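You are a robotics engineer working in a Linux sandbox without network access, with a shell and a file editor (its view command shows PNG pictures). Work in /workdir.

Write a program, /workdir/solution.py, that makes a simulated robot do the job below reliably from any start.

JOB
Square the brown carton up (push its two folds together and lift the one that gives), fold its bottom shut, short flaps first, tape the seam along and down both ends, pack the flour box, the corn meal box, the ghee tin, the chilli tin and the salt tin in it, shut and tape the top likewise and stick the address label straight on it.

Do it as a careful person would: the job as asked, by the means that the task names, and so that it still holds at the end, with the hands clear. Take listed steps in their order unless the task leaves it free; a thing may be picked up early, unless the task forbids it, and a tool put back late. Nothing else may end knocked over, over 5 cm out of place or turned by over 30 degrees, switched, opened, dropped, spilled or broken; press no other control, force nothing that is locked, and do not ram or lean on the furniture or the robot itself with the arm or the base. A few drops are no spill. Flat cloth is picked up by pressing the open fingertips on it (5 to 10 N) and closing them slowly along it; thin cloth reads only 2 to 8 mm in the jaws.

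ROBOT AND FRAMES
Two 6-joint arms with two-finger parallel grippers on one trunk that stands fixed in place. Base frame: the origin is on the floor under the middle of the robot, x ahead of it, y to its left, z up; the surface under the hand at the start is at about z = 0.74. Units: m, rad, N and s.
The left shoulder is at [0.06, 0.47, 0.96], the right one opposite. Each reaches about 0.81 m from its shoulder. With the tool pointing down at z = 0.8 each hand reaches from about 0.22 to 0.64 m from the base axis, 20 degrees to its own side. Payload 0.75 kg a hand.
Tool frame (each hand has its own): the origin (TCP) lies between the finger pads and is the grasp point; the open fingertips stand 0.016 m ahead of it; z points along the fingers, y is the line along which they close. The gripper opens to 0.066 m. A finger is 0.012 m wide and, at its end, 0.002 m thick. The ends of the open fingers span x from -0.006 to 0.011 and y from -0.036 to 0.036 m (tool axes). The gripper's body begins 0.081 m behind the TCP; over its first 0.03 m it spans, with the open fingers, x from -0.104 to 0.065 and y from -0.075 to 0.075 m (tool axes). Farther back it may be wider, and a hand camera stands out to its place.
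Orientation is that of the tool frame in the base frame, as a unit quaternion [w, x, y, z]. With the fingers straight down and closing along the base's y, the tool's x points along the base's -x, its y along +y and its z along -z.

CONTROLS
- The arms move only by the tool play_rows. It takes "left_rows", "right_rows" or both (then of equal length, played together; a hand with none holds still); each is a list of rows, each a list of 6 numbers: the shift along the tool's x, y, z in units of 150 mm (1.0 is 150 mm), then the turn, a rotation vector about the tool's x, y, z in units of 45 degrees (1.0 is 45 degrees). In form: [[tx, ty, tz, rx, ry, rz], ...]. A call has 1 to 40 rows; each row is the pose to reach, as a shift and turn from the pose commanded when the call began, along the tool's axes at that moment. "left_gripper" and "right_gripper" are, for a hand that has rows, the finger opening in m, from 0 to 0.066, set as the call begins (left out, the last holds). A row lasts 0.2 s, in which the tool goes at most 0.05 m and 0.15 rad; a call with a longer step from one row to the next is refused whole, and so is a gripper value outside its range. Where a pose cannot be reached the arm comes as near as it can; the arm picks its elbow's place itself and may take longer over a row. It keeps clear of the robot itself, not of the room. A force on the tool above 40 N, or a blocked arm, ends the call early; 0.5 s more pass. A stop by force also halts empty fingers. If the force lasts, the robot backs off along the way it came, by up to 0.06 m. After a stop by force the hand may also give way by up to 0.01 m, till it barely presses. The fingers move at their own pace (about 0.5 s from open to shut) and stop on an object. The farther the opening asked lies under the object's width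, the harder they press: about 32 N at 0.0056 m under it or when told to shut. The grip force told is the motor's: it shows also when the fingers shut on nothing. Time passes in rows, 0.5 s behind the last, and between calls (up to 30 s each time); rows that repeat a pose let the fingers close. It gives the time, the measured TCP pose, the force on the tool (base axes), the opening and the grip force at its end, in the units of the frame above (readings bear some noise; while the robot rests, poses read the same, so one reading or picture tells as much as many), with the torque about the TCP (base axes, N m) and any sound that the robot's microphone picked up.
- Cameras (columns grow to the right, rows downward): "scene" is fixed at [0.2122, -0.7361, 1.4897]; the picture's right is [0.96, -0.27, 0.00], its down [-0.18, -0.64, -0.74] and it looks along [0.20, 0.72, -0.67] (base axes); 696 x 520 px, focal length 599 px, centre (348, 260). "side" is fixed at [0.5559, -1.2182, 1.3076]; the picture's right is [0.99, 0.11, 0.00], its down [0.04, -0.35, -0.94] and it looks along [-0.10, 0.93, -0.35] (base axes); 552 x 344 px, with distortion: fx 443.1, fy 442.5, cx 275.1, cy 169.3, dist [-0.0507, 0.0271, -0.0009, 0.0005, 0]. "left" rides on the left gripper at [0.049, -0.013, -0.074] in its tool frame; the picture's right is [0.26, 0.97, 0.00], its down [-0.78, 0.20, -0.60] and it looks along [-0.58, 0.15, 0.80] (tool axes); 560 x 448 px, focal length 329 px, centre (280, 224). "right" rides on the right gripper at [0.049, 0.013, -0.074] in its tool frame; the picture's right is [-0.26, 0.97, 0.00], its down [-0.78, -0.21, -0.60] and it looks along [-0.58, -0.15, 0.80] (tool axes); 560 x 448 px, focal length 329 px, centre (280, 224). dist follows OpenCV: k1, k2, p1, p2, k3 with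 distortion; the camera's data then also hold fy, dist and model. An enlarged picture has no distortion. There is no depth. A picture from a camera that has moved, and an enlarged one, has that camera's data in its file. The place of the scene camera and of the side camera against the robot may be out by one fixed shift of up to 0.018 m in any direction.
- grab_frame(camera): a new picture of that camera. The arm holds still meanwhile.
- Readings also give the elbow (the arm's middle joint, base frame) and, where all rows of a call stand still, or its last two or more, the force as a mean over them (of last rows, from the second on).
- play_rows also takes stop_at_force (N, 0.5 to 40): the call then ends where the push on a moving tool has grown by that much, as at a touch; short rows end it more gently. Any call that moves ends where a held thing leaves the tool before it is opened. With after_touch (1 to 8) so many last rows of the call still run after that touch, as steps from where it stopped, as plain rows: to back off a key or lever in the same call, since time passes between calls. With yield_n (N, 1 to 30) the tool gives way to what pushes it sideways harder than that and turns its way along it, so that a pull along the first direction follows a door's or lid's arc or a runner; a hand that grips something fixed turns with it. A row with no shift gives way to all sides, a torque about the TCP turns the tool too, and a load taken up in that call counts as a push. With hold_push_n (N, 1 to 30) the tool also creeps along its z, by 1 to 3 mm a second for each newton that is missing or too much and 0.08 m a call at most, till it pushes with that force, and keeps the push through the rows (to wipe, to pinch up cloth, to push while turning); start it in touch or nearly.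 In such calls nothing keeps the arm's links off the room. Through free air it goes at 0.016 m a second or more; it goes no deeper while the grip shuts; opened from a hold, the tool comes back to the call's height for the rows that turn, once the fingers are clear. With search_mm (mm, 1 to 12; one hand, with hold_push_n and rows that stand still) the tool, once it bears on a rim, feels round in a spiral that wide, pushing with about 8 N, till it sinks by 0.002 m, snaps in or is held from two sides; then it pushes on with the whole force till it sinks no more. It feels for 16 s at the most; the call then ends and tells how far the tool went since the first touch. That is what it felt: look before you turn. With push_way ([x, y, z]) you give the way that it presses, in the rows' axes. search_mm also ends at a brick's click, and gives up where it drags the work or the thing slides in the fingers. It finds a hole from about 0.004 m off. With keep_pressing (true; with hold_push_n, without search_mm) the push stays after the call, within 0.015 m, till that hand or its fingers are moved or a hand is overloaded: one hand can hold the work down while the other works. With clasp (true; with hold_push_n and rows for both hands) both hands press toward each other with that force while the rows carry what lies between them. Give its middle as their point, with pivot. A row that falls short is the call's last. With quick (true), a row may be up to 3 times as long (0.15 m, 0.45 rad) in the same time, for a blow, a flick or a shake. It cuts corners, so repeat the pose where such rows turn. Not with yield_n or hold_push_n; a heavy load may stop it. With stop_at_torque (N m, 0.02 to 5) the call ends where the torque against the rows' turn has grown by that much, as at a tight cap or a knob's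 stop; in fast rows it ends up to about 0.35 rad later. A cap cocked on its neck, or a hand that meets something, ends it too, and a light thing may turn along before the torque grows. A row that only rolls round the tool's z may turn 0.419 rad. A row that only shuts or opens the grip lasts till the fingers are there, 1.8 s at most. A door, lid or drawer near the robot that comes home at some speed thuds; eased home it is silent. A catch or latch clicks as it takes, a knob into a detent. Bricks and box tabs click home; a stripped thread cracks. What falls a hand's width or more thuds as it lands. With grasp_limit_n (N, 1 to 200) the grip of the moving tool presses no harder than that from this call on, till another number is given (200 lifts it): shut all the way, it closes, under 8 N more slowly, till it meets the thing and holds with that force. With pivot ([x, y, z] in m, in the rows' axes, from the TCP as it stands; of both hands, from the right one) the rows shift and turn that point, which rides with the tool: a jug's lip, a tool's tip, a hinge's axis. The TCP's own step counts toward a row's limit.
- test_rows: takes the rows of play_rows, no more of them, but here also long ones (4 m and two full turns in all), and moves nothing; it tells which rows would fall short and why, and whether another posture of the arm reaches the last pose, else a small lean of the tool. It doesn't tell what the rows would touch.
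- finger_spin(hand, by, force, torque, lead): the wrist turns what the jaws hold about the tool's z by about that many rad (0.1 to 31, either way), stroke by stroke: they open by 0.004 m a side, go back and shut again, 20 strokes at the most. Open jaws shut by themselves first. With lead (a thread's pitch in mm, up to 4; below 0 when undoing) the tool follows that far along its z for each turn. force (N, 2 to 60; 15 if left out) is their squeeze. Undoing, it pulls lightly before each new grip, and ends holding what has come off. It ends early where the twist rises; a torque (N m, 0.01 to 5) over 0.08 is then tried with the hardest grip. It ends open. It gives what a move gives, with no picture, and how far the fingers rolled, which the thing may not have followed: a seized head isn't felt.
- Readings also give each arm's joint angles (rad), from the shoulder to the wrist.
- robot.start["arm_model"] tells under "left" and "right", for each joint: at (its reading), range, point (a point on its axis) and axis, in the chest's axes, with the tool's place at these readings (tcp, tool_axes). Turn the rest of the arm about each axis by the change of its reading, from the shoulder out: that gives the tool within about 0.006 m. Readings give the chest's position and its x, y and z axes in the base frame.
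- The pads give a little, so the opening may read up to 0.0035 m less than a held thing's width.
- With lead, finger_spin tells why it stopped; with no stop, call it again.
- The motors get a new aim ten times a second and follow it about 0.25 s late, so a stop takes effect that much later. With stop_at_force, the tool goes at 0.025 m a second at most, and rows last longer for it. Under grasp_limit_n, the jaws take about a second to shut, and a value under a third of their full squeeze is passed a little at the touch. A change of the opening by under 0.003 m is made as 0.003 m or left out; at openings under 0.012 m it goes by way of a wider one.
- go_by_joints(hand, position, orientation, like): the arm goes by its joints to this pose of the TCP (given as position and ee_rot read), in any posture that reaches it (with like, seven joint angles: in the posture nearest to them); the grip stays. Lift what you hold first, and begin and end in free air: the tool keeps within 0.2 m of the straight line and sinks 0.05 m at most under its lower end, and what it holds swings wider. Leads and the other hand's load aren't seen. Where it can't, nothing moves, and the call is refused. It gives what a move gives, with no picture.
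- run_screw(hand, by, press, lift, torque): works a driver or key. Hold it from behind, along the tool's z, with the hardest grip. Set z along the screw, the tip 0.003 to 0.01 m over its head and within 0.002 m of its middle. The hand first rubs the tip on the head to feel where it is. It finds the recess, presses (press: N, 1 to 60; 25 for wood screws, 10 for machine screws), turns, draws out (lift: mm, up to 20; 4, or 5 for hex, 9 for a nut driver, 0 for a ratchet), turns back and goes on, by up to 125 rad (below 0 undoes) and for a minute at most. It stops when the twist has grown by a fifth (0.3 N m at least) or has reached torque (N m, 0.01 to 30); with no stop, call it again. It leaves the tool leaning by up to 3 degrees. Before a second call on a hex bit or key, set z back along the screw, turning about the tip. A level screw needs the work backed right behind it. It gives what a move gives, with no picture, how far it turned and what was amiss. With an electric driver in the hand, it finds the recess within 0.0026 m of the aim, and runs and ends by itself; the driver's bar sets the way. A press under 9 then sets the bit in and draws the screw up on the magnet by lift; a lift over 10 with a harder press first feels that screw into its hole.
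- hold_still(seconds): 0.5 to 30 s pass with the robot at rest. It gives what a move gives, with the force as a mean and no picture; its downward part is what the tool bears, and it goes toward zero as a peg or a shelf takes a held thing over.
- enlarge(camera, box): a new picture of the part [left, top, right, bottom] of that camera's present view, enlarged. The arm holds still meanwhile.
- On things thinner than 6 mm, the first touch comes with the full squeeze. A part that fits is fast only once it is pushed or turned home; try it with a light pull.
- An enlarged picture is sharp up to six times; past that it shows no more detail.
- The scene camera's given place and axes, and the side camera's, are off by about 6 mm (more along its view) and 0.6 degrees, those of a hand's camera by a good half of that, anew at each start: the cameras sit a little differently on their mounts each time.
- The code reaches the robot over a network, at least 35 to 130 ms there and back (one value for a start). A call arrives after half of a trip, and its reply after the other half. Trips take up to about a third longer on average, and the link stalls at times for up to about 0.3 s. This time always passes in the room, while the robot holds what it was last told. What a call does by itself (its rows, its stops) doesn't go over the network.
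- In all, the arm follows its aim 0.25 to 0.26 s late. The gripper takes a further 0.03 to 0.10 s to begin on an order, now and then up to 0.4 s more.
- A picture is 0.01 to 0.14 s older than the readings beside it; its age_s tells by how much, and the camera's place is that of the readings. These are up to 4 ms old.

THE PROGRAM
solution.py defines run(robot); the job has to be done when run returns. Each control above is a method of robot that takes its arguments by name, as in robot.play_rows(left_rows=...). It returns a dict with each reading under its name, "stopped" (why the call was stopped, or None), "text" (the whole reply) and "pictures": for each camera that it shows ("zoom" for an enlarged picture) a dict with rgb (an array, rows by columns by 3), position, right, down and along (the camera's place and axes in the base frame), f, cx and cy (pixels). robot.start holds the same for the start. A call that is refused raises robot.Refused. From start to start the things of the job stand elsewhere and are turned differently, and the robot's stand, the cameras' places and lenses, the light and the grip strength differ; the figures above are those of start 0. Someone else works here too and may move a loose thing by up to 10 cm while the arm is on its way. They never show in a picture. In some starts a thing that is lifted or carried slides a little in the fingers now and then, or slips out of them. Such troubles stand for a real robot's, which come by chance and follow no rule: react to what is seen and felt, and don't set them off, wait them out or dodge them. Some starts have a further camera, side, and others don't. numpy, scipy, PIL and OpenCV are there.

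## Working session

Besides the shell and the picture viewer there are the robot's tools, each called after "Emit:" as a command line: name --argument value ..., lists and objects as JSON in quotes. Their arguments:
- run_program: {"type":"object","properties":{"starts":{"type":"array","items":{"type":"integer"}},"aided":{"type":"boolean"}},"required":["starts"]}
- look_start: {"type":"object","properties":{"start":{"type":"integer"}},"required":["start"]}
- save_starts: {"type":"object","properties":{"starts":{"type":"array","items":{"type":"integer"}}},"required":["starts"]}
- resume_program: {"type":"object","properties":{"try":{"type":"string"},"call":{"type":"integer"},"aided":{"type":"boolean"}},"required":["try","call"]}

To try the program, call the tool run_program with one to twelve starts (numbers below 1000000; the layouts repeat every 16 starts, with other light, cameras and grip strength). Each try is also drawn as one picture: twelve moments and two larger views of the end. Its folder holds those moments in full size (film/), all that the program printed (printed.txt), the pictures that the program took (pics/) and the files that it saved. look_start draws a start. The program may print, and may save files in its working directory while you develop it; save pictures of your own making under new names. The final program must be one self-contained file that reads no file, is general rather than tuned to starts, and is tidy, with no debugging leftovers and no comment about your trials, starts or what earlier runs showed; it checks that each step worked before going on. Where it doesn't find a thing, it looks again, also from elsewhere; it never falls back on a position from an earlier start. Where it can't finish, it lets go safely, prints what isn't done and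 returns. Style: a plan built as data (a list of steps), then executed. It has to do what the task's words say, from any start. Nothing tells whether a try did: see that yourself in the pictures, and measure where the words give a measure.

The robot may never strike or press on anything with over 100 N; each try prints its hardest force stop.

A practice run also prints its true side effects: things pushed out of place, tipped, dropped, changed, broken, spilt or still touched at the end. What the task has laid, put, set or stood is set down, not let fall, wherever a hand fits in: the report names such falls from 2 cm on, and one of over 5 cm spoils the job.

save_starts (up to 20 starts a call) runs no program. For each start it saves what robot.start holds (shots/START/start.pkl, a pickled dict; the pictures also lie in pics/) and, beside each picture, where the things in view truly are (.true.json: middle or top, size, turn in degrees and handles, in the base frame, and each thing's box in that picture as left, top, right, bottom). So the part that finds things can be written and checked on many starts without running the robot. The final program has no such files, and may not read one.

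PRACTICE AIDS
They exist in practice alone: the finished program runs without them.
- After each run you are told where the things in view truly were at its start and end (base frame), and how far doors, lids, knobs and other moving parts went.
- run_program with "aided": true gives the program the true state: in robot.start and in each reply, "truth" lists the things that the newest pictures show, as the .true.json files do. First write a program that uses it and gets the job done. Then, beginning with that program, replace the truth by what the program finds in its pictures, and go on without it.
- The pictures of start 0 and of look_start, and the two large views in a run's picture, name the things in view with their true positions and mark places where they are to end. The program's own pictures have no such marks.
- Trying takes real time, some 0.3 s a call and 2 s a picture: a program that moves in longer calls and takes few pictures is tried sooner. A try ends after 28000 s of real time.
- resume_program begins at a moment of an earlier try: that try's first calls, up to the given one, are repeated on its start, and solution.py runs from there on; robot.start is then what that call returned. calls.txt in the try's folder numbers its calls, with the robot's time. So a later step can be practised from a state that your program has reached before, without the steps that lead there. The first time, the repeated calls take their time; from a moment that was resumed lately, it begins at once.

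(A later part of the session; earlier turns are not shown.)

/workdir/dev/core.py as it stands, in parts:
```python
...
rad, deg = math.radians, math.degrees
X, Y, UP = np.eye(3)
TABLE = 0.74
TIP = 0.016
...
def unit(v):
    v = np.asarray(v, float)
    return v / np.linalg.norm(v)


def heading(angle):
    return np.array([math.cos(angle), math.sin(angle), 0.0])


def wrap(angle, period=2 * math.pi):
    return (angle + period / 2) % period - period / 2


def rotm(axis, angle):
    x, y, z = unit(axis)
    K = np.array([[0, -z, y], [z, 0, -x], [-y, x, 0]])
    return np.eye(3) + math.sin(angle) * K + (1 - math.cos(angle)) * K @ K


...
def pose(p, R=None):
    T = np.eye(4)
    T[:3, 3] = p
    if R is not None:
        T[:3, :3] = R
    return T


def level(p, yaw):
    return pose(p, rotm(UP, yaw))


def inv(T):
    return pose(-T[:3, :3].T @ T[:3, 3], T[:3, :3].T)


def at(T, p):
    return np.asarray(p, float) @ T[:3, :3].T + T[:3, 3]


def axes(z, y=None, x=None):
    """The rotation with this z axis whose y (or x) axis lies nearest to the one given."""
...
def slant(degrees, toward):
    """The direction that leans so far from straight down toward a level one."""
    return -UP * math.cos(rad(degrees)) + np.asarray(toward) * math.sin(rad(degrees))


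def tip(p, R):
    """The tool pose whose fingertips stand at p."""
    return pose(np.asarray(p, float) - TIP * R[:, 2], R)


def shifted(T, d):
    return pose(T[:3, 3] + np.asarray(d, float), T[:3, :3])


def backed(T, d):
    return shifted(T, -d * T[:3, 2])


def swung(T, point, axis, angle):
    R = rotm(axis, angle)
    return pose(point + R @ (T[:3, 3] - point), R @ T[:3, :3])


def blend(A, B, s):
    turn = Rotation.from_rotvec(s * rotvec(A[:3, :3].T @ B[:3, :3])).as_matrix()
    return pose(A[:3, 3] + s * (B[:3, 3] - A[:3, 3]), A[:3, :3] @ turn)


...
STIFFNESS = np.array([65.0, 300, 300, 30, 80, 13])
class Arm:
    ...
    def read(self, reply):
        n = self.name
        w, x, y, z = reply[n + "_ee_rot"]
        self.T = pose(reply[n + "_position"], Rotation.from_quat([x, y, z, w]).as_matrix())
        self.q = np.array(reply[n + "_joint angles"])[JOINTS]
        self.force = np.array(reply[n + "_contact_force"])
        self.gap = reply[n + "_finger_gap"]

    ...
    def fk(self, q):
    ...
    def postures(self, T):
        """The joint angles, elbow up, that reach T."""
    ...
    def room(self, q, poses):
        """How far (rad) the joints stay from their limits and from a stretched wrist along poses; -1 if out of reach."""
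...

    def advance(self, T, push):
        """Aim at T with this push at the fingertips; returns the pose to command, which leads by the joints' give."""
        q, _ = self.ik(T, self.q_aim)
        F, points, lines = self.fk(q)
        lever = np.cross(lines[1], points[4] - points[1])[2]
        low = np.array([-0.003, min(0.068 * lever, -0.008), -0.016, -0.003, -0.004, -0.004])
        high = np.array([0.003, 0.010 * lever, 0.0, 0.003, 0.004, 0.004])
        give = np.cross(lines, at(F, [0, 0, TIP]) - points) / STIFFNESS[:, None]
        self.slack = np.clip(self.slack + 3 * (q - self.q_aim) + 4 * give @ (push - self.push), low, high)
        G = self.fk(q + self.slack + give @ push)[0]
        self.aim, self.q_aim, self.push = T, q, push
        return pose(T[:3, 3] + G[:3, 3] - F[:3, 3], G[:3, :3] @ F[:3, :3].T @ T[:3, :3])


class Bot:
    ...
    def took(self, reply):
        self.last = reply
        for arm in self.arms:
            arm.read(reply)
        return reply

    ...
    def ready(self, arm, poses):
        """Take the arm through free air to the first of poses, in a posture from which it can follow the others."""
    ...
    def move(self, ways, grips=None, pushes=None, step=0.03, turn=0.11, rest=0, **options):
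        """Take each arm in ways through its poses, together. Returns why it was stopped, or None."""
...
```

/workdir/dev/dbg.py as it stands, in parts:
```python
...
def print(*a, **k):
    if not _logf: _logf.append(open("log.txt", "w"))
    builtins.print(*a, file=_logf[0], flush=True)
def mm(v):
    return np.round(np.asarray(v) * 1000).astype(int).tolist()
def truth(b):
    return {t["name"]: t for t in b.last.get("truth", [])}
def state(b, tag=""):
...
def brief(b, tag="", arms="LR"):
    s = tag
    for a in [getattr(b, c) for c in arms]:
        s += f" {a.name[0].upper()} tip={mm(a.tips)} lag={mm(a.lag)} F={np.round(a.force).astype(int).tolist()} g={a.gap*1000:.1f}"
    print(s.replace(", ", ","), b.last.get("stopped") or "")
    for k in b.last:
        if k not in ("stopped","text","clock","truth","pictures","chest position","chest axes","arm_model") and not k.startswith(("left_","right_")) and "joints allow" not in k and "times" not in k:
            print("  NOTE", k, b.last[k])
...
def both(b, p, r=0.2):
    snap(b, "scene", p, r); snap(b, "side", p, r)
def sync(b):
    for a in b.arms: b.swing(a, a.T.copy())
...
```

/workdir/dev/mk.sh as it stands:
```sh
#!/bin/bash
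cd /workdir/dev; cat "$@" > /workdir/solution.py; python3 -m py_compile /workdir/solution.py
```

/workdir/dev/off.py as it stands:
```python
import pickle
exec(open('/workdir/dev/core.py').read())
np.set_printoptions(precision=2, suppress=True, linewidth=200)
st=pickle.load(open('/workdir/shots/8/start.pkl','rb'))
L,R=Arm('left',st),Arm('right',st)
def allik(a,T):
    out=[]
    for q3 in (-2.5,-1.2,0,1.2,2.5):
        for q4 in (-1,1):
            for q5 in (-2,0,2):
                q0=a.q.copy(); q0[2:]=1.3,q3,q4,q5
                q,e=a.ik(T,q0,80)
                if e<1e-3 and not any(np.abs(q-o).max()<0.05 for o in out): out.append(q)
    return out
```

```bash
cd /workdir/dev; cat > gun.py <<'E'
import sys; sys.path.insert(0,'/workdir/dev')
from off import *
ROLLER = np.array([0.141, -0.050, 0.0])
def gun_at(p, phi, lead):
    x = -math.cos(phi) * UP - math.sin(phi) * lead
    y = -math.cos(phi) * lead + math.sin(phi) * UP
    Rm = np.column_stack([x, y, np.cross(x, y)])
    return pose(np.asarray(p) - Rm @ ROLLER, Rm)
def path(c,az,top,be,p0=5,p1=55,gx=-0.045):
    H = tip([gx, -0.0167, -0.026], axes([math.sin(be), 0, -math.cos(be)], y=[0, 1, 0]))
    l=heading(rad(az)); c=np.array([c[0],c[1],top])
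    W=lambda s,z,phi: gun_at(c+s*l+z*UP,rad(phi),l)@H
    return [W(-0.13,-0.05,p0),W(-0.12,0.012,p0),W(0,0.012,15),W(0.12,0.012,p1-15),W(0.12,-0.055,p1),W(0.12,-0.055,p1-20)]
E
cat > /tmp/t.py <<'E'
import sys; sys.path.insert(0,'/workdir/dev')
from gun import *
S=np.array([0.06,-0.47,0.96])
print(R.limits.T)
for c,az in (((0.42,-0.05),165),((0.42,0.0),150),((0.42,-0.12),165),((0.42,-0.15),135)):
    print(c,az)
    for T in path(c,az,0.922,rad(35)):
        w=at(T,[0,0,-0.2]); print('  w',w,round(np.linalg.norm(w-S),3),[np.round(q,2).tolist() for q in R.postures(T)])
E
python3 /tmp/t.py
```

```text
[[-3.05 -1.82  0.03 -3.05 -1.83 -3.05]
 [ 3.05  1.22  3.11  3.05  2.2   3.05]]
(0.42, -0.05) 165
  w [ 0.51 -0.23  1.18] 0.558 [[0.49, 0.57, 0.99, -2.36, -0.94, -1.13], [0.49, 0.57, 0.99, 0.78, 0.94, 2.01]]
  w [ 0.5  -0.23  1.25] 0.58 [[0.5, 0.57, 0.79, -2.46, -1.09, -0.96], [0.5, 0.57, 0.79, 0.68, 1.09, 2.19]]
  w [ 0.33 -0.18  1.24] 0.487 [[0.81, 0.13, 1.47, -2.68, -0.64, -0.88], [0.81, 0.13, 1.47, 0.46, 0.64, 2.26]]
  w [ 0.1  -0.12  1.19] 0.422 [[1.46, 0.0, 1.8, -1.09, 0.59, -2.65], [1.46, 0.0, 1.8, 2.06, -0.59, 0.49]]
  w [ 0.04 -0.1   1.07] 0.383 [[1.63, 0.2, 1.97, -1.69, 0.79, -2.1], [1.63, 0.2, 1.97, 1.45, -0.79, 1.04]]
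  w [ 0.12 -0.13  1.14] 0.393 [[1.4, 0.05, 1.93, -1.27, 0.43, -2.37], [1.4, 0.05, 1.93, 1.87, -0.43, 0.77]]
(0.42, 0.0) 150
  w [ 0.46 -0.2   1.18] 0.534 [[0.59, 0.46, 1.18, -2.6, -0.65, -0.79], [0.59, 0.46, 1.18, 0.54, 0.65, 2.35]]
  w [ 0.45 -0.19  1.25] 0.559 [[0.61, 0.45, 0.99, -2.72, -0.82, -0.62], [0.61, 0.45, 0.99, 0.42, 0.82, 2.52]]
  w [ 0.3  -0.11  1.24] 0.52 [[0.98, 0.27, 1.27, 2.98, -0.62, -0.12], [0.98, 0.27, 1.27, -0.16, 0.62, 3.02]]
  w [0.09 0.02 1.19] 0.54 [[1.51, 0.46, 1.14, 2.12, -0.95, 0.46], [1.51, 0.46, 1.14, -1.03, 0.95, -2.68]]
  w [0.04 0.05 1.07] 0.529 [[1.61, 0.66, 1.21, 1.79, -1.03, 0.68], [1.61, 0.66, 1.21, -1.35, 1.03, -2.46]]
  w [0.11 0.   1.14] 0.51 [[1.46, 0.45, 1.34, 2.05, -0.79, 0.68], [1.47, 0.45, 1.34, -1.09, 0.79, -2.46]]
(0.42, -0.12) 165
  w [ 0.51 -0.3   1.18] 0.532 [[0.36, 0.45, 1.19, -2.27, -0.98, -1.31], [0.36, 0.45, 1.19, 0.88, 0.98, 1.83]]
  w [ 0.5  -0.3   1.25] 0.554 [[0.37, 0.42, 1.03, -2.35, -1.1, -1.14], [0.37, 0.42, 1.03, 0.79, 1.1, 2.01]]
  w [ 0.33 -0.25  1.24] 0.449 [[0.67, -0.03, 1.67, -2.51, -0.67, -1.11], [0.67, -0.03, 1.67, 0.64, 0.67, 2.03]]
  w [ 0.1  -0.19  1.19] 0.366 [[1.44, -0.22, 2.04, -1.1, 0.56, -2.64], [1.44, -0.22, 2.04, 2.04, -0.56, 0.5]]
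  w [ 0.04 -0.17  1.07] 0.317 [[1.64, 0.01, 2.24, -1.75, 0.81, -2.0], [1.64, 0.01, 2.24, 1.39, -0.81, 1.14]]
  w [ 0.12 -0.2   1.14] 0.333 [[1.36, -0.17, 2.17, -1.33, 0.39, -2.32], [1.36, -0.17, 2.17, 1.81, -0.39, 0.82]]
(0.42, -0.15) 135
  w [ 0.41 -0.35  1.18] 0.431 [[0.32, 0.06, 1.75, -2.43, -0.51, -0.99], [0.32, 0.06, 1.75, 0.71, 0.51, 2.15]]
  w [ 0.4  -0.35  1.25] 0.463 [[0.35, 0.02, 1.6, -2.63, -0.66, -0.75], [0.35, 0.02, 1.6, 0.51, 0.66, 2.39]]
  w [ 0.28 -0.22  1.24] 0.434 [[0.85, -0.09, 1.74, -0.38, 0.56, -3.0], [0.85, -0.09, 1.74, 2.76, -0.56, 0.14]]
  w [ 0.11 -0.05  1.19] 0.483 [[1.46, 0.23, 1.49, -1.14, 1.08, -2.44], [1.46, 0.23, 1.49, 2.01, -1.08, 0.7]]
  w [ 0.06 -0.01  1.07] 0.477 [[1.57, 0.48, 1.52, 1.78, -1.19, 0.87], [1.57, 0.48, 1.52, -1.36, 1.19, -2.27]]
  w [ 0.12 -0.07  1.14] 0.447 [[1.42, 0.23, 1.68, -1.2, 0.93, -2.21], [1.42, 0.23, 1.68, 1.94, -0.93, 0.93]]
```

```bash
cd /workdir/dev; sed -i 's/y=\[0, 1, 0\]))/y=[0, -1, 0]))/' gun.py; cat > /tmp/t.py <<'E'
import sys; sys.path.insert(0,'/workdir/dev')
from gun import *
S=np.array([0.06,-0.47,0.96])
for top in (0.922,0.845):
  for cx,cy in ((0.40,-0.05),(0.40,0.0),(0.40,0.05),(0.45,-0.05),(0.45,0.0),(0.45,0.05),(0.48,-0.05),(0.48,0.0),(0.48,0.05)):
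    s=''
    for az in (110,120,130,140,150,160,170):
        P=path((cx,cy),az,top,rad(35))
        r=max([R.room(q,P) for q in R.postures(P[0])] or [-2])
        w=max(np.linalg.norm(at(T,[0,0,-0.2])-S) for T in P)
        s+=f' | {az}: {r:5.2f} {w:.3f}'
    print(top,cx,cy,s)
E
python3 /tmp/t.py
```

```text
0.922 0.4 -0.05  | 110: -1.00 0.715 | 120: -1.00 0.662 | 130:  0.08 0.605 | 140:  0.47 0.546 | 150:  0.55 0.522 | 160:  0.47 0.550 | 170:  0.37 0.579
0.922 0.4 0.0  | 110: -1.00 0.764 | 120: -1.00 0.711 | 130: -1.00 0.654 | 140:  0.23 0.594 | 150:  0.56 0.546 | 160:  0.53 0.573 | 170:  0.37 0.603
0.922 0.4 0.05  | 110: -1.00 0.813 | 120: -1.00 0.761 | 130: -1.00 0.704 | 140: -1.00 0.643 | 150:  0.34 0.585 | 160:  0.45 0.600 | 170: -2.00 0.629
0.922 0.45 -0.05  | 110: -1.00 0.722 | 120: -1.00 0.666 | 130: -1.00 0.607 | 140:  0.50 0.550 | 150:  0.55 0.559 | 160:  0.45 0.588 | 170: -1.00 0.618
0.922 0.45 0.0  | 110: -1.00 0.771 | 120: -1.00 0.715 | 130: -1.00 0.656 | 140:  0.24 0.595 | 150:  0.56 0.581 | 160: -1.00 0.610 | 170: -2.00 0.640
0.922 0.45 0.05  | 110: -1.00 0.819 | 120: -1.00 0.764 | 130: -1.00 0.705 | 140: -1.00 0.643 | 150: -1.00 0.606 | 160: -2.00 0.635 | 170: -2.00 0.665
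0.922 0.48 -0.05  | 110: -1.00 0.728 | 120: -1.00 0.671 | 130: -1.00 0.610 | 140:  0.49 0.555 | 150:  0.55 0.582 | 160: -1.00 0.611 | 170: -2.00 0.642
0.922 0.48 0.0  | 110: -1.00 0.776 | 120: -1.00 0.719 | 130: -1.00 0.659 | 140:  0.22 0.599 | 150:  0.35 0.603 | 160: -2.00 0.632 | 170: -2.00 0.663
0.922 0.48 0.05  | 110: -1.00 0.825 | 120: -1.00 0.768 | 130: -1.00 0.708 | 140: -1.00 0.645 | 150: -1.00 0.628 | 160: -2.00 0.656 | 170: -2.00 0.687
0.845 0.4 -0.05  | 110: -1.00 0.707 | 120: -1.00 0.653 | 130:  0.09 0.596 | 140:  0.28 0.534 | 150:  0.31 0.484 | 160:  0.24 0.514 | 170: -1.00 0.546
0.845 0.4 0.0  | 110: -1.00 0.756 | 120: -1.00 0.703 | 130: -1.00 0.646 | 140:  0.17 0.584 | 150:  0.37 0.520 | 160:  0.30 0.539 | 170:  0.19 0.570
0.845 0.4 0.05  | 110: -1.00 0.806 | 120: -1.00 0.753 | 130: -1.00 0.696 | 140: -1.00 0.634 | 150:  0.25 0.569 | 160:  0.38 0.567 | 170:  0.27 0.598
0.845 0.45 -0.05  | 110: -1.00 0.714 | 120: -1.00 0.658 | 130:  0.07 0.598 | 140:  0.37 0.534 | 150:  0.32 0.524 | 160:  0.23 0.555 | 170: -1.00 0.586
0.845 0.45 0.0  | 110: -1.00 0.763 | 120: -1.00 0.707 | 130: -1.00 0.647 | 140:  0.17 0.584 | 150:  0.40 0.547 | 160:  0.30 0.578 | 170: -1.00 0.609
0.845 0.45 0.05  | 110: -1.00 0.812 | 120: -1.00 0.757 | 130: -1.00 0.697 | 140: -1.00 0.634 | 150:  0.26 0.574 | 160:  0.28 0.604 | 170: -2.00 0.635
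0.845 0.48 -0.05  | 110: -1.00 0.720 | 120: -1.00 0.662 | 130:  0.03 0.601 | 140:  0.39 0.536 | 150:  0.33 0.548 | 160:  0.22 0.580 | 170: -1.00 0.612
0.845 0.48 0.0  | 110: -1.00 0.769 | 120: -1.00 0.711 | 130: -1.00 0.650 | 140:  0.16 0.586 | 150:  0.41 0.571 | 160:  0.30 0.602 | 170: -2.00 0.634
0.845 0.48 0.05  | 110: -1.00 0.818 | 120: -1.00 0.761 | 130: -1.00 0.700 | 140: -1.00 0.635 | 150:  0.26 0.597 | 160: -2.00 0.627 | 170: -2.00 0.659
```

```bash
cd /workdir/dev; cat > s2.py <<'E'

def true_box(b):
    t = truth(b)["brown carton inside"]
    return np.array([t["top"][0], t["top"][1], TABLE]), rad(t["yaw"])
def box_frame(b, near):
    c, yaw = true_box(b)
    return level(c, near + wrap(yaw - near, math.pi))
def carry(b, B, goal, rim):
    """B: x along the seam; the left hand takes the long flap on its -y side"""
    L = b.L
    H = tip([0, -0.077, rim + 0.077 - 0.03], axes(slant(35, -X), y=-Y))
    path = [shifted(blend(B, goal, s), 0.012 * UP) @ H for s in (0, 0.25, 0.5, 0.75, 1)]
    over = shifted(B @ H, 0.06 * UP)
    b.ready(L, [over, B @ H] + path)
    b.move({L: B @ H}, grips={L: 0.05}, step=0.02)
    b.move({}, grips={L: 0}, rest=3); brief(b, "pinch", "L"); state(b)
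    b.move({L: path}, step=0.02); brief(b, "carried", "L"); state(b)
    b.move({L: goal @ H}, step=0.01)
    b.move({}, grips={L: 0.03}, rest=2)
    b.move({L: shifted(goal @ H, 0.06 * UP)}); state(b, "set")
def fold_long(b, B, rim):
    def flap(arm, a, r, t, off=0.005):
        s = -arm.side; a = rad(a)
        d = math.cos(a) * UP - s * math.sin(a) * Y; n = math.sin(a) * UP + s * math.cos(a) * Y
        return B @ tip(rim * UP + s * 0.075 * Y + r * d + off * n, axes(slant(t, -s * Y), x=s * Y))
    ways = {arm: [flap(arm, a, np.interp(a, [0, 90], [0.06, 0.045]), 50) for a in (0, 20, 40, 60, 75, 90)] for arm in b.arms}
    for arm in b.arms: b.ready(arm, [shifted(flap(arm, 0, 0.06, 50, 0.035), 0.05 * UP)] + ways[arm])
    b.move({arm: flap(arm, 0, 0.06, 50, 0.035) for arm in b.arms}, grips={b.L: 0.05, b.R: 0.05})
    b.move({arm: ways[arm][:3] for arm in b.arms}, step=0.012); brief(b); state(b, "40")
    b.move({arm: ways[arm][3:] for arm in b.arms}, pushes={arm: -5 * UP for arm in b.arms}, step=0.012, rest=3); brief(b); state(b, "90")
    both(b, at(B, rim * UP), 0.18)
    b.move({arm: [flap(arm, 60, 0.05, 50), flap(arm, 30, 0.06, 50, 0.02), shifted(flap(arm, 0, 0.06, 50, 0.035), 0.05 * UP)] for arm in b.arms}, step=0.02); state(b, "off")
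ROLLER = np.array([0.141, -0.050, 0.0])
def gun_at(B, s, z, phi):
    phi = rad(phi)
    x = -math.cos(phi) * UP - math.sin(phi) * X
    y = -math.cos(phi) * X + math.sin(phi) * UP
    R = np.column_stack([x, y, np.cross(x, y)])
    return B @ pose(np.array([s, 0, z]) - R @ ROLLER, R)
def grip_on_gun(be, x):
    return tip([x, -0.0167, -0.026], axes(slant(be, X), y=-Y))
def gun_in_hand(b, H):
    T = truth(b).get("red tape gun")
    if T is None: print("   gun unseen"); return
    G = b.R.T @ inv(H)
    d = G[:3, :3].T @ (np.array(T["centre"]) - G[:3, 3]); e = G[:3, :3].T @ (np.array(T["handles"][0]) - at(G, [-0.0937, -0.0167, 0]))
    print("   gun off: centre", mm(d), "handle", mm(e), "tilt", T["tilt"], "expected", round(deg(math.acos(G[2, 2]))), "gap", b.R.gap)
def take_gun(b, G, then):
    R = b.R
    T = G @ grip_on_gun(30, -0.040)
    b.ready(R, [shifted(T, 0.2 * UP), backed(T, 0.05), T])
    b.move({R: backed(T, 0.05)}, grips={R: 0.05}); b.move({R: T}, step=0.01); brief(b, "at", "R")
    b.move({}, grips={R: 0}, rest=5); brief(b, "shut", "R"); gun_in_hand(b, grip_on_gun(30, -0.040))
    b.move({R: shifted(T, 0.1 * UP)}, pushes={R: 4 * UP}, step=0.015)
    b.move({R: shifted(T, 0.3 * UP)}, pushes={R: 4 * UP}); brief(b, "lift", "R"); gun_in_hand(b, grip_on_gun(35, -0.045))
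    print("room", R.room(R.q_aim, then))
E
cat > e14.py <<'E'
def main(b):
    sync(b); L, R = b.L, b.R
    b.took(b.robot.hold_still(seconds=0.5))
    rim = 0.9165 - TABLE
    b.move({R: tip([0.33, -0.25, 1.05], axes(-UP, y=Y))})
    carry(b, box_frame(b, rad(90)), level([0.42, 0.01, TABLE], rad(148)), rim)
    B = box_frame(b, rad(148)); print(B[:3, 3], deg(math.atan2(B[1, 0], B[0, 0])))
    fold_long(b, B, rim)
    B = box_frame(b, rad(148)); print(B[:3, 3], deg(math.atan2(B[1, 0], B[0, 0])))
    H = grip_on_gun(35, -0.045)
    then = [gun_at(B, -0.16, rim + 0.03, 5) @ H, gun_at(B, -0.14, rim - 0.05, 5) @ H, gun_at(B, -0.12, rim + 0.012, 5) @ H, gun_at(B, 0.12, rim + 0.012, 40) @ H, gun_at(B, 0.12, rim - 0.05, 55) @ H]
    take_gun(b, level([0.506, -0.183, 0.769], rad(-1)), then)
    b.move({R: then[0]}, pushes={R: 4 * UP}); brief(b, "hang", "R"); gun_in_hand(b, H)
    press = lambda z: B @ tip([0.03, 0, rim + z], axes(slant(20, -X), x=X))
    b.ready(L, [press(0.08), press(0)])
    b.move({L: press(0.06)}, grips={L: 0.066})
    b.move({L: press(0.008)}, pushes={L: -10 * UP}, step=0.01, rest=2); brief(b, "press", "L"); state(b)
    both(b, at(B, (rim + 0.05) * UP), 0.25)
E
./mk.sh core.py dbg.py s1.py s2.py e14.py
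```

```text
(no output)
```

Emit:
resume_program --try "038_start8" --call 65 --aided true

```text
start 8: the program ran to its end; ended at 247 s after 33 calls; force stops 0; side effects: kit carton front bottom is still touched; kit gun is still touched; picture: runs/039_start8/film.png
truly, at the start (base frame, m): brown carton middle [0.438, 0.176, 0.742], turned -90.0 degrees; flour box middle [0.456, 0.448, 0.761], turned -35.0 degrees; brown carton inside top [0.394, 0.176, 0.818], turned -90.0 degrees; corn meal box middle [0.575, 0.519, 0.761], turned 24.0 degrees; ghee tin middle [0.298, 0.356, 0.761], turned -72.0 degrees; chilli tin middle [0.446, 0.635, 0.758], turned -171.0 degrees; salt tin middle [0.28, 0.47, 0.758], turned 159.0 degrees; address label middle [0.438, -0.37, 0.815], turned -64.0 degrees; brown carton back bottom flap middle [0.35, 0.026, 0.751], turned to 0.0 degrees (shut 90.0, open 0.0); brown carton right bottom flap middle [0.354, -0.004, 0.744], turned to -0.0 degrees (shut 90.0, open 0.0); brown carton front bottom flap middle [0.349, 0.176, 0.742], turned to 0.0 degrees (shut 90.0, open 0.0); brown carton back wall middle [0.439, 0.026, 0.751], turned to 178.0 degrees (shut 90.0, open 0.0); brown carton left bottom flap middle [0.353, 0.206, 0.748], turned to 0.0 degrees (shut 90.0, open 0.0); brown carton right wall middle [0.439, -0.004, 0.744], turned to 2.0 degrees (shut 90.0, open 0.0); brown carton left wall middle [0.438, 0.206, 0.748], turned to 2.0 degrees (shut 90.0, open 0.0); brown carton back top flap middle [0.527, 0.026, 0.751], turned to 0.0 degrees (shut 90.0, open 0.0)
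truly, at the end (base frame, m): brown carton middle [0.356, -0.083, 0.866], turned -30.0 degrees; flour box middle [0.456, 0.448, 0.761], turned -35.0 degrees; brown carton inside top [0.394, -0.016, 0.911], turned -30.0 degrees; corn meal box middle [0.575, 0.519, 0.761], turned 24.0 degrees; ghee tin middle [0.298, 0.356, 0.761], turned -72.0 degrees; chilli tin middle [0.446, 0.635, 0.758], turned -171.0 degrees; salt tin middle [0.28, 0.47, 0.758], turned 159.0 degrees; address label middle [0.438, -0.37, 0.815], turned -64.0 degrees; brown carton front bottom flap middle [0.375, -0.05, 0.916], turned to 90.3 degrees (shut 90.0, open 0.0); brown carton left bottom flap middle [0.336, 0.015, 0.911], turned to 92.4 degrees (shut 90.0, open 0.0); red tape gun middle [0.563, -0.133, 1.09], turned 50.0 degrees; brown carton back bottom flap middle [0.437, 0.046, 0.955], turned to 1.3 degrees (shut 90.0, open 0.0); brown carton right bottom flap middle [0.457, -0.051, 0.913], turned to 90.3 degrees (shut 90.0, open 0.0); brown carton left wall middle [0.304, 0.036, 0.866], turned to 87.4 degrees (shut 90.0, open 0.0); brown carton back wall middle [0.438, 0.047, 0.866], turned to 92.6 degrees (shut 90.0, open 0.0); brown carton right wall middle [0.49, -0.071, 0.866], turned to 87.4 degrees (shut 90.0, open 0.0)
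truly, parts that move: brown carton back bottom flap turns from 90 (shut) to 0 (open) degrees: 0 at the start, -1.9 to 11.4 on the way, 1.3 at the end; brown carton right bottom flap turns from 90 (shut) to 0 (open) degrees: -0 at the start, -0 to 147.5 on the way, 90.3 at the end; brown carton front bottom flap turns from 90 (shut) to 0 (open) degrees: 0 at the start, -1.5 to 90.4 on the way, 90.3 at the end; brown carton back wall turns from 90 (shut) to 0 (open) degrees: 178 at the start, 90.2 to 178 on the way, 92.6 at the end; brown carton left bottom flap turns from 90 (shut) to 0 (open) degrees: 0 at the start, 0 to 152.8 on the way, 92.4 at the end; brown carton right wall turns from 90 (shut) to 0 (open) degrees: 2 at the start, 2 to 89.8 on the way, 87.4 at the end; brown carton left wall turns from 90 (shut) to 0 (open) degrees: 2 at the start, 2 to 89.8 on the way, 87.4 at the end; brown carton back top flap turns from 90 (shut) to 0 (open) degrees: 0 at the start, -0.4 to 1.4 on the way, -0.4 at the end
```

```bash
cd /workdir; dev/lg 300; tail -3 $(ls -d runs/* | tail -1)/calls.txt; rm -f /tmp/m.png; python3 dev/mont.py l -c 2 'pics/*zoom.png'
```

```text
pinch L tip=[494,39,961] lag=[0,-1,3] F=[20,-14,2] g=2.5 
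     Bb=-0 Bt=1 C[340, 57, 867] y-96 t90 Fb=-1 L=88 Lb=93 R=88 Rb=89
carried L tip=[460,75,971] lag=[1,0,4] F=[11,-12,-2] g=2.5 
     Bb=-2 Bt=1 C[387, -54, 871] y-32 t85 Fb=-1 L=88 Lb=93 R=88 Rb=89
    set Bb=1 Bt=1 C[385, -57, 866] y-32 t90 Fb=-1 L=88 Lb=92 R=88 Rb=89
[0.426 0.008 0.74 ] 148.0
 L tip=[476,72,959] lag=[-26,-26,1] F=[26,-5,3] g=50.5 R tip=[403,-33,960] lag=[0,3,1] F=[-10,-13,3] g=50.2 
    40 Bb=11 Bt=1 C[386, -52, 866] y-33 t90 Fb=33 L=87 Lb=92 R=87 Rb=89
 L tip=[447,42,908] lag=[-5,-9,13] F=[4,0,4] g=50.5 R tip=[410,-18,921] lag=[0,0,1] F=[3,0,8] g=50.2 
    90 Bb=1 Bt=-0 C[362, -92, 866] y-31 t90 Fb=90 L=88 Lb=92 R=88 Rb=91
    off Bb=1 C[354, -100, 866] y-33 t90 Fb=48 Ft=5 L=88 Lb=92 R=88 Rb=89
[ 0.396 -0.036  0.74 ] 147.0
at R tip=[467,-199,744] lag=[-1,0,-1] F=[-8,-5,7] g=50.2 
shut R tip=[468,-199,744] lag=[-2,0,-1] F=[-7,-5,7] g=22.3 
   gun off: centre [-1, 0, -1] handle [-1, 1, -1] tilt 0 expected 0 gap 0.0223
lift R tip=[466,-200,1039] lag=[0,1,4] F=[1,0,-12] g=21.7 
   gun off: centre [-2, -1, -9] handle [-1, 2, 9] tilt 17 expected 5 gap 0.0217
room 0.5195890138016713
hang R tip=[558,-109,1129] lag=[0,-2,5] F=[21,10,3] g=21.7 
   gun off: centre [-2, -2, -9] handle [-2, 2, 10] tilt 102 expected 90 gap 0.0217
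press L tip=[365,-24,925] lag=[6,4,0] F=[4,-8,18] g=65.7 
     Bb=1 C[356, -83, 866] y-30 t90 Fb=90 L=87 Lb=92 R=87 Rb=90
96 246.9 s play_rows
97 246.9 s enlarge
98 247.0 s enlarge
/workdir/runs/039_start8 5 (1560, 1392, 3)
```

```bash
cd /workdir; python3 dev/mont.py l -c 2 66-999
```

```text
/workdir/runs/039_start8 7 (2080, 1392, 3)
```

View /tmp/m.png

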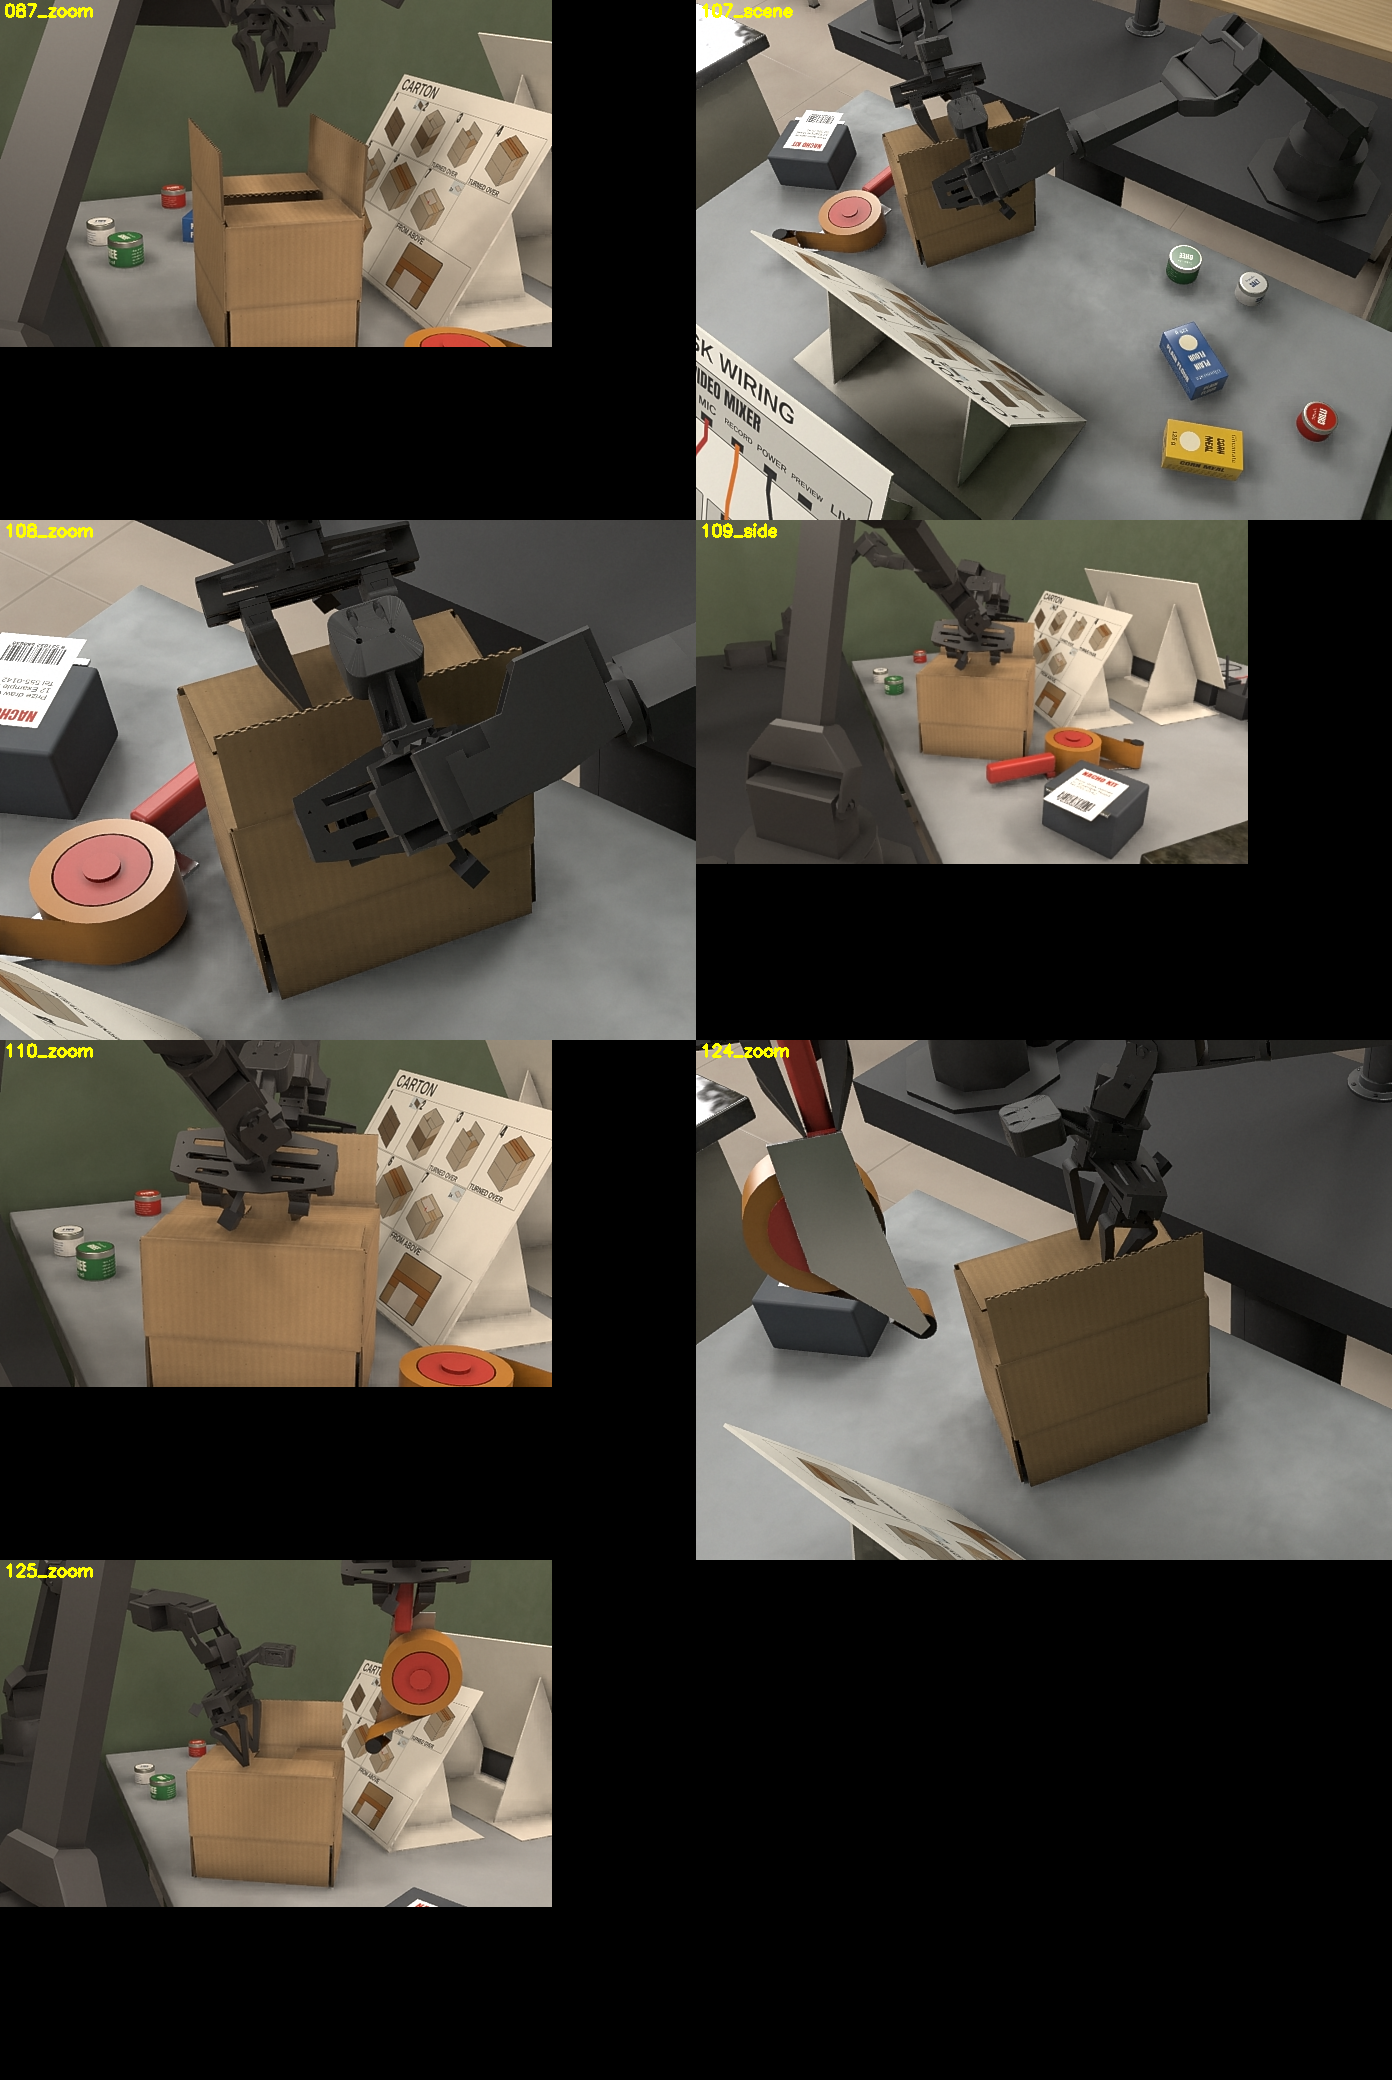

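```bash
cd /workdir/dev; sed -n 66,82p ../runs/039_start8/calls.txt; python3 - <<'E'
s=open('core.py').read()
s=s.replace('''    def advance(self, T, push):''','''    def give(self, way):
        """How far (m) the fingertips yield along way for each newton along it."""
        F, points, lines = self.fk(self.q_aim)
        return float(((np.cross(lines, at(F, [0, 0, TIP]) - points) @ way) ** 2 / STIFFNESS).sum())

    def advance(self, T, push):''')
open('core.py','w').write(s)
s=open('s2.py').read()
old=s[s.index("    ways = {arm: [flap(arm, a, np.interp(a, [0, 90], [0.06, 0.045]), 50)"):s.index("    both(b, at(B, rim * UP), 0.18)")]
new='''    R_ = lambda a: np.interp(a, [0, 30, 90], [0.064, 0.064, 0.05])
    for arm in b.arms: b.ready(arm, [shifted(flap(arm, 0, 0.06, 50, 0.035), 0.05 * UP)] + [flap(arm, a, R_(a), 50) for a in (0, 45, 90)])
    b.move({arm: flap(arm, 0, 0.064, 50, 0.03) for arm in b.arms}, grips={b.L: 0.05, b.R: 0.05})
    f = {arm: 0.0 for arm in b.arms}
    for a, more in ((0, 1), (8, 4), (16, 1), (25, 0), (35, 0), (48, 0), (62, 0), (76, 0), (90, 0)):
        n = {arm: B[:3, :3] @ (arm.side * math.cos(rad(a)) * Y - math.sin(rad(a)) * UP) for arm in b.arms}
        b.move({arm: flap(arm, a, R_(a), 50) for arm in b.arms}, pushes={arm: (f[arm] + more) * n[arm] for arm in b.arms}, step=0.012)
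        for arm in b.arms: f[arm] = np.clip(f[arm] + more + 0.8 * (arm.lag @ n[arm]) / arm.give(n[arm]), 0, 14)
        brief(b, f"{a} f={f[b.L]:.1f} {f[b.R]:.1f}"); state(b)
    b.move({}, pushes={arm: -8 * UP for arm in b.arms}, rest=3); brief(b); state(b, "90")
'''
s=s.replace(old,new)
s+='''
def true_grip(b):
    """tool pose in the gun's frame, from the truth"""
    T = truth(b)["red tape gun"]; Ti = inv(b.R.T)
    c, h = at(Ti, T["centre"]), at(Ti, T["handles"][0])
    d = unit(c - h); y = -Y
    x = unit(d - y * (d @ y)); lean = math.asin(d @ y) - math.atan2(0.0167, 0.0937)
    R = np.column_stack([x, y, np.cross(x, y)]) @ rotm(UP, lean)
    H = inv(pose(c, R))
    print("   grip: tips", mm(at(H, [0, 0, TIP])), "beta", round(deg(math.asin(H[0, 2])), 1), "lean", round(deg(lean), 1), "gap", b.R.gap)
    return H
'''
s=s.replace('''    b.move({R: shifted(T, 0.1 * UP)}, pushes={R: 4 * UP}, step=0.015)
    b.move({R: shifted(T, 0.3 * UP)}, pushes={R: 4 * UP}); brief(b, "lift", "R"); gun_in_hand(b, grip_on_gun(35, -0.045))
''','''    true_grip(b)
    heel = at(G, [0.15, -0.05, -0.029])
    b.move({R: [swung(T, heel, G[:3, 1], rad(a)) for a in (15, 30, 45, 60)]}, pushes={R: 2 * UP}, step=0.02); true_grip(b)
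    b.move({R: shifted(swung(T, heel, G[:3, 1], rad(80)), 0.15 * UP - 0.08 * X)}, pushes={R: 4 * UP}); brief(b, "lift", "R"); true_grip(b)
''')
open('s2.py','w').write(s)
s=open('e14.py').read()
s=s.replace('''    b.move({R: tip([0.33, -0.25, 1.05], axes(-UP, y=Y))})
    carry(b, box_frame(b, rad(90)), level([0.42, 0.01, TABLE], rad(148)), rim)
''','').replace('gun_in_hand(b, H)','true_grip(b)')
open('e14.py','w').write(s)
E
cat > /tmp/t.py <<'E'
import sys; sys.path.insert(0,'/workdir/dev')
from off import *
G=level([0.506, -0.183, 0.769], rad(-1)); T=G@tip([-0.04, -0.0167, -0.026], axes(slant(30, X), y=-Y))
heel = at(G, [0.15, -0.05, -0.029])
for a in (0,15,30,45,60,80):
    W=swung(T,heel,G[:3,1],rad(a)); print(a,W[:3,3],W[:3,2],[np.round(q,2).tolist() for q in R.postures(W)])
E
python3 /tmp/t.py
```

```text
66 187.7 s go_by_joints
67 188.5 s go_by_joints
68 189.6 s hold_still
69 191.9 s play_rows
70 195.2 s play_rows
71 196.6 s play_rows
72 198.3 s play_rows
73 201.5 s play_rows
74 202.5 s play_rows
75 204.7 s play_rows
76 206.1 s play_rows
77 209.5 s play_rows
78 212.3 s play_rows
79 213.8 s play_rows
80 215.8 s play_rows
81 218.2 s play_rows
82 218.3 s grab_frame
0 [ 0.46 -0.2   0.76] [ 0.5  -0.01 -0.87] [[0.74, 0.62, 1.87, -0.98, 0.43, -1.52], [0.74, 0.62, 1.87, 2.16, -0.43, 1.62]]
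15 [ 0.47 -0.2   0.81] [ 0.26 -0.   -0.97] [[0.65, 0.56, 1.66, -0.24, 0.73, -2.31], [0.65, 0.56, 1.66, 2.9, -0.73, 0.83]]
30 [ 0.49 -0.2   0.85] [ 0.  0. -1.] [[0.56, 0.66, 1.28, -0.0, 1.2, -2.57]]
45 [ 0.53 -0.2   0.89] [-0.26  0.   -0.97] [[0.48, 1.0, 0.52, 0.13, 1.85, -2.63]]
60 [ 0.57 -0.2   0.92] [-0.5   0.01 -0.87] []
80 [ 0.64 -0.2   0.94] [-0.77  0.01 -0.64] []
```

```bash
cd /workdir/dev; python3 - <<'E'
s=open('s2.py').read()
old=s[s.index("    heel = at(G"):s.index('    print("room", R.room')]
s=s.replace(old,'''    b.move({R: shifted(T, 0.03 * UP)}, pushes={R: 4 * UP}, step=0.015); true_grip(b)
    b.move({R: shifted(T, 0.15 * UP)}, pushes={R: 4 * UP}); true_grip(b)
    b.took(b.robot.hold_still(seconds=3)); true_grip(b)
    b.move({R: shifted(T, 0.28 * UP)}, pushes={R: 4 * UP}); brief(b, "lift", "R"); true_grip(b)
''')
open('s2.py','w').write(s)
E
./mk.sh core.py dbg.py s1.py s2.py e14.py
```

```text
(no output)
```

Emit:
resume_program --try "039_start8" --call 76 --aided true

```text
start 8: the program ran to its end; ended at 260 s after 35 calls; force stops 0; side effects: kit carton back bottom is still touched; kit carton front bottom is still touched; kit gun is still touched; picture: runs/040_start8/film.png
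truly, at the start (base frame, m): brown carton middle [0.438, 0.176, 0.742], turned -90.0 degrees; flour box middle [0.456, 0.448, 0.761], turned -35.0 degrees; brown carton inside top [0.394, 0.176, 0.818], turned -90.0 degrees; corn meal box middle [0.575, 0.519, 0.761], turned 24.0 degrees; ghee tin middle [0.298, 0.356, 0.761], turned -72.0 degrees; chilli tin middle [0.446, 0.635, 0.758], turned -171.0 degrees; salt tin middle [0.28, 0.47, 0.758], turned 159.0 degrees; address label middle [0.438, -0.37, 0.815], turned -64.0 degrees; brown carton back bottom flap middle [0.35, 0.026, 0.751], turned to 0.0 degrees (shut 90.0, open 0.0); brown carton right bottom flap middle [0.354, -0.004, 0.744], turned to -0.0 degrees (shut 90.0, open 0.0); brown carton front bottom flap middle [0.349, 0.176, 0.742], turned to 0.0 degrees (shut 90.0, open 0.0); brown carton back wall middle [0.439, 0.026, 0.751], turned to 178.0 degrees (shut 90.0, open 0.0); brown carton left bottom flap middle [0.353, 0.206, 0.748], turned to 0.0 degrees (shut 90.0, open 0.0); brown carton right wall middle [0.439, -0.004, 0.744], turned to 2.0 degrees (shut 90.0, open 0.0); brown carton left wall middle [0.438, 0.206, 0.748], turned to 2.0 degrees (shut 90.0, open 0.0); brown carton back top flap middle [0.527, 0.026, 0.751], turned to 0.0 degrees (shut 90.0, open 0.0)
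truly, at the end (base frame, m): brown carton middle [0.383, -0.059, 0.866], turned -33.0 degrees; flour box middle [0.456, 0.448, 0.761], turned -35.0 degrees; brown carton inside top [0.424, 0.006, 0.911], turned -33.0 degrees; corn meal box middle [0.575, 0.519, 0.761], turned 24.0 degrees; ghee tin middle [0.298, 0.356, 0.761], turned -72.0 degrees; chilli tin middle [0.446, 0.635, 0.758], turned -171.0 degrees; salt tin middle [0.28, 0.47, 0.758], turned 159.0 degrees; address label middle [0.438, -0.37, 0.815], turned -64.0 degrees; brown carton left bottom flap middle [0.368, 0.04, 0.912], turned to 92.5 degrees (shut 90.0, open 0.0); brown carton front bottom flap middle [0.403, -0.027, 0.917], turned to 90.3 degrees (shut 90.0, open 0.0); brown carton back bottom flap middle [0.449, 0.036, 0.92], turned to 86.4 degrees (shut 90.0, open 0.0); red tape gun middle [0.592, -0.091, 1.094], turned 48.0 degrees; brown carton left wall middle [0.336, 0.062, 0.866], turned to 88.1 degrees (shut 90.0, open 0.0); brown carton right bottom flap middle [0.484, -0.032, 0.913], turned to 90.3 degrees (shut 90.0, open 0.0); brown carton back wall middle [0.469, 0.068, 0.866], turned to 91.9 degrees (shut 90.0, open 0.0); brown carton right wall middle [0.516, -0.053, 0.866], turned to 88.1 degrees (shut 90.0, open 0.0)
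truly, parts that move: brown carton back bottom flap turns from 90 (shut) to 0 (open) degrees: 0 at the start, -1.9 to 90.4 on the way, 86.4 at the end; brown carton right bottom flap turns from 90 (shut) to 0 (open) degrees: -0 at the start, -0 to 91.1 on the way, 90.3 at the end; brown carton front bottom flap turns from 90 (shut) to 0 (open) degrees: 0 at the start, -1.4 to 90.4 on the way, 90.3 at the end; brown carton back wall turns from 90 (shut) to 0 (open) degrees: 178 at the start, 91.9 to 178 on the way, 91.9 at the end; brown carton left bottom flap turns from 90 (shut) to 0 (open) degrees: 0 at the start, 0 to 92.8 on the way, 92.5 at the end; brown carton right wall turns from 90 (shut) to 0 (open) degrees: 2 at the start, 2 to 88.1 on the way, 88.1 at the end; brown carton left wall turns from 90 (shut) to 0 (open) degrees: 2 at the start, 2 to 88.1 on the way, 88.1 at the end; brown carton back top flap turns from 90 (shut) to 0 (open) degrees: 0 at the start, -0.9 to 1.1 on the way, 1.1 at the end
```

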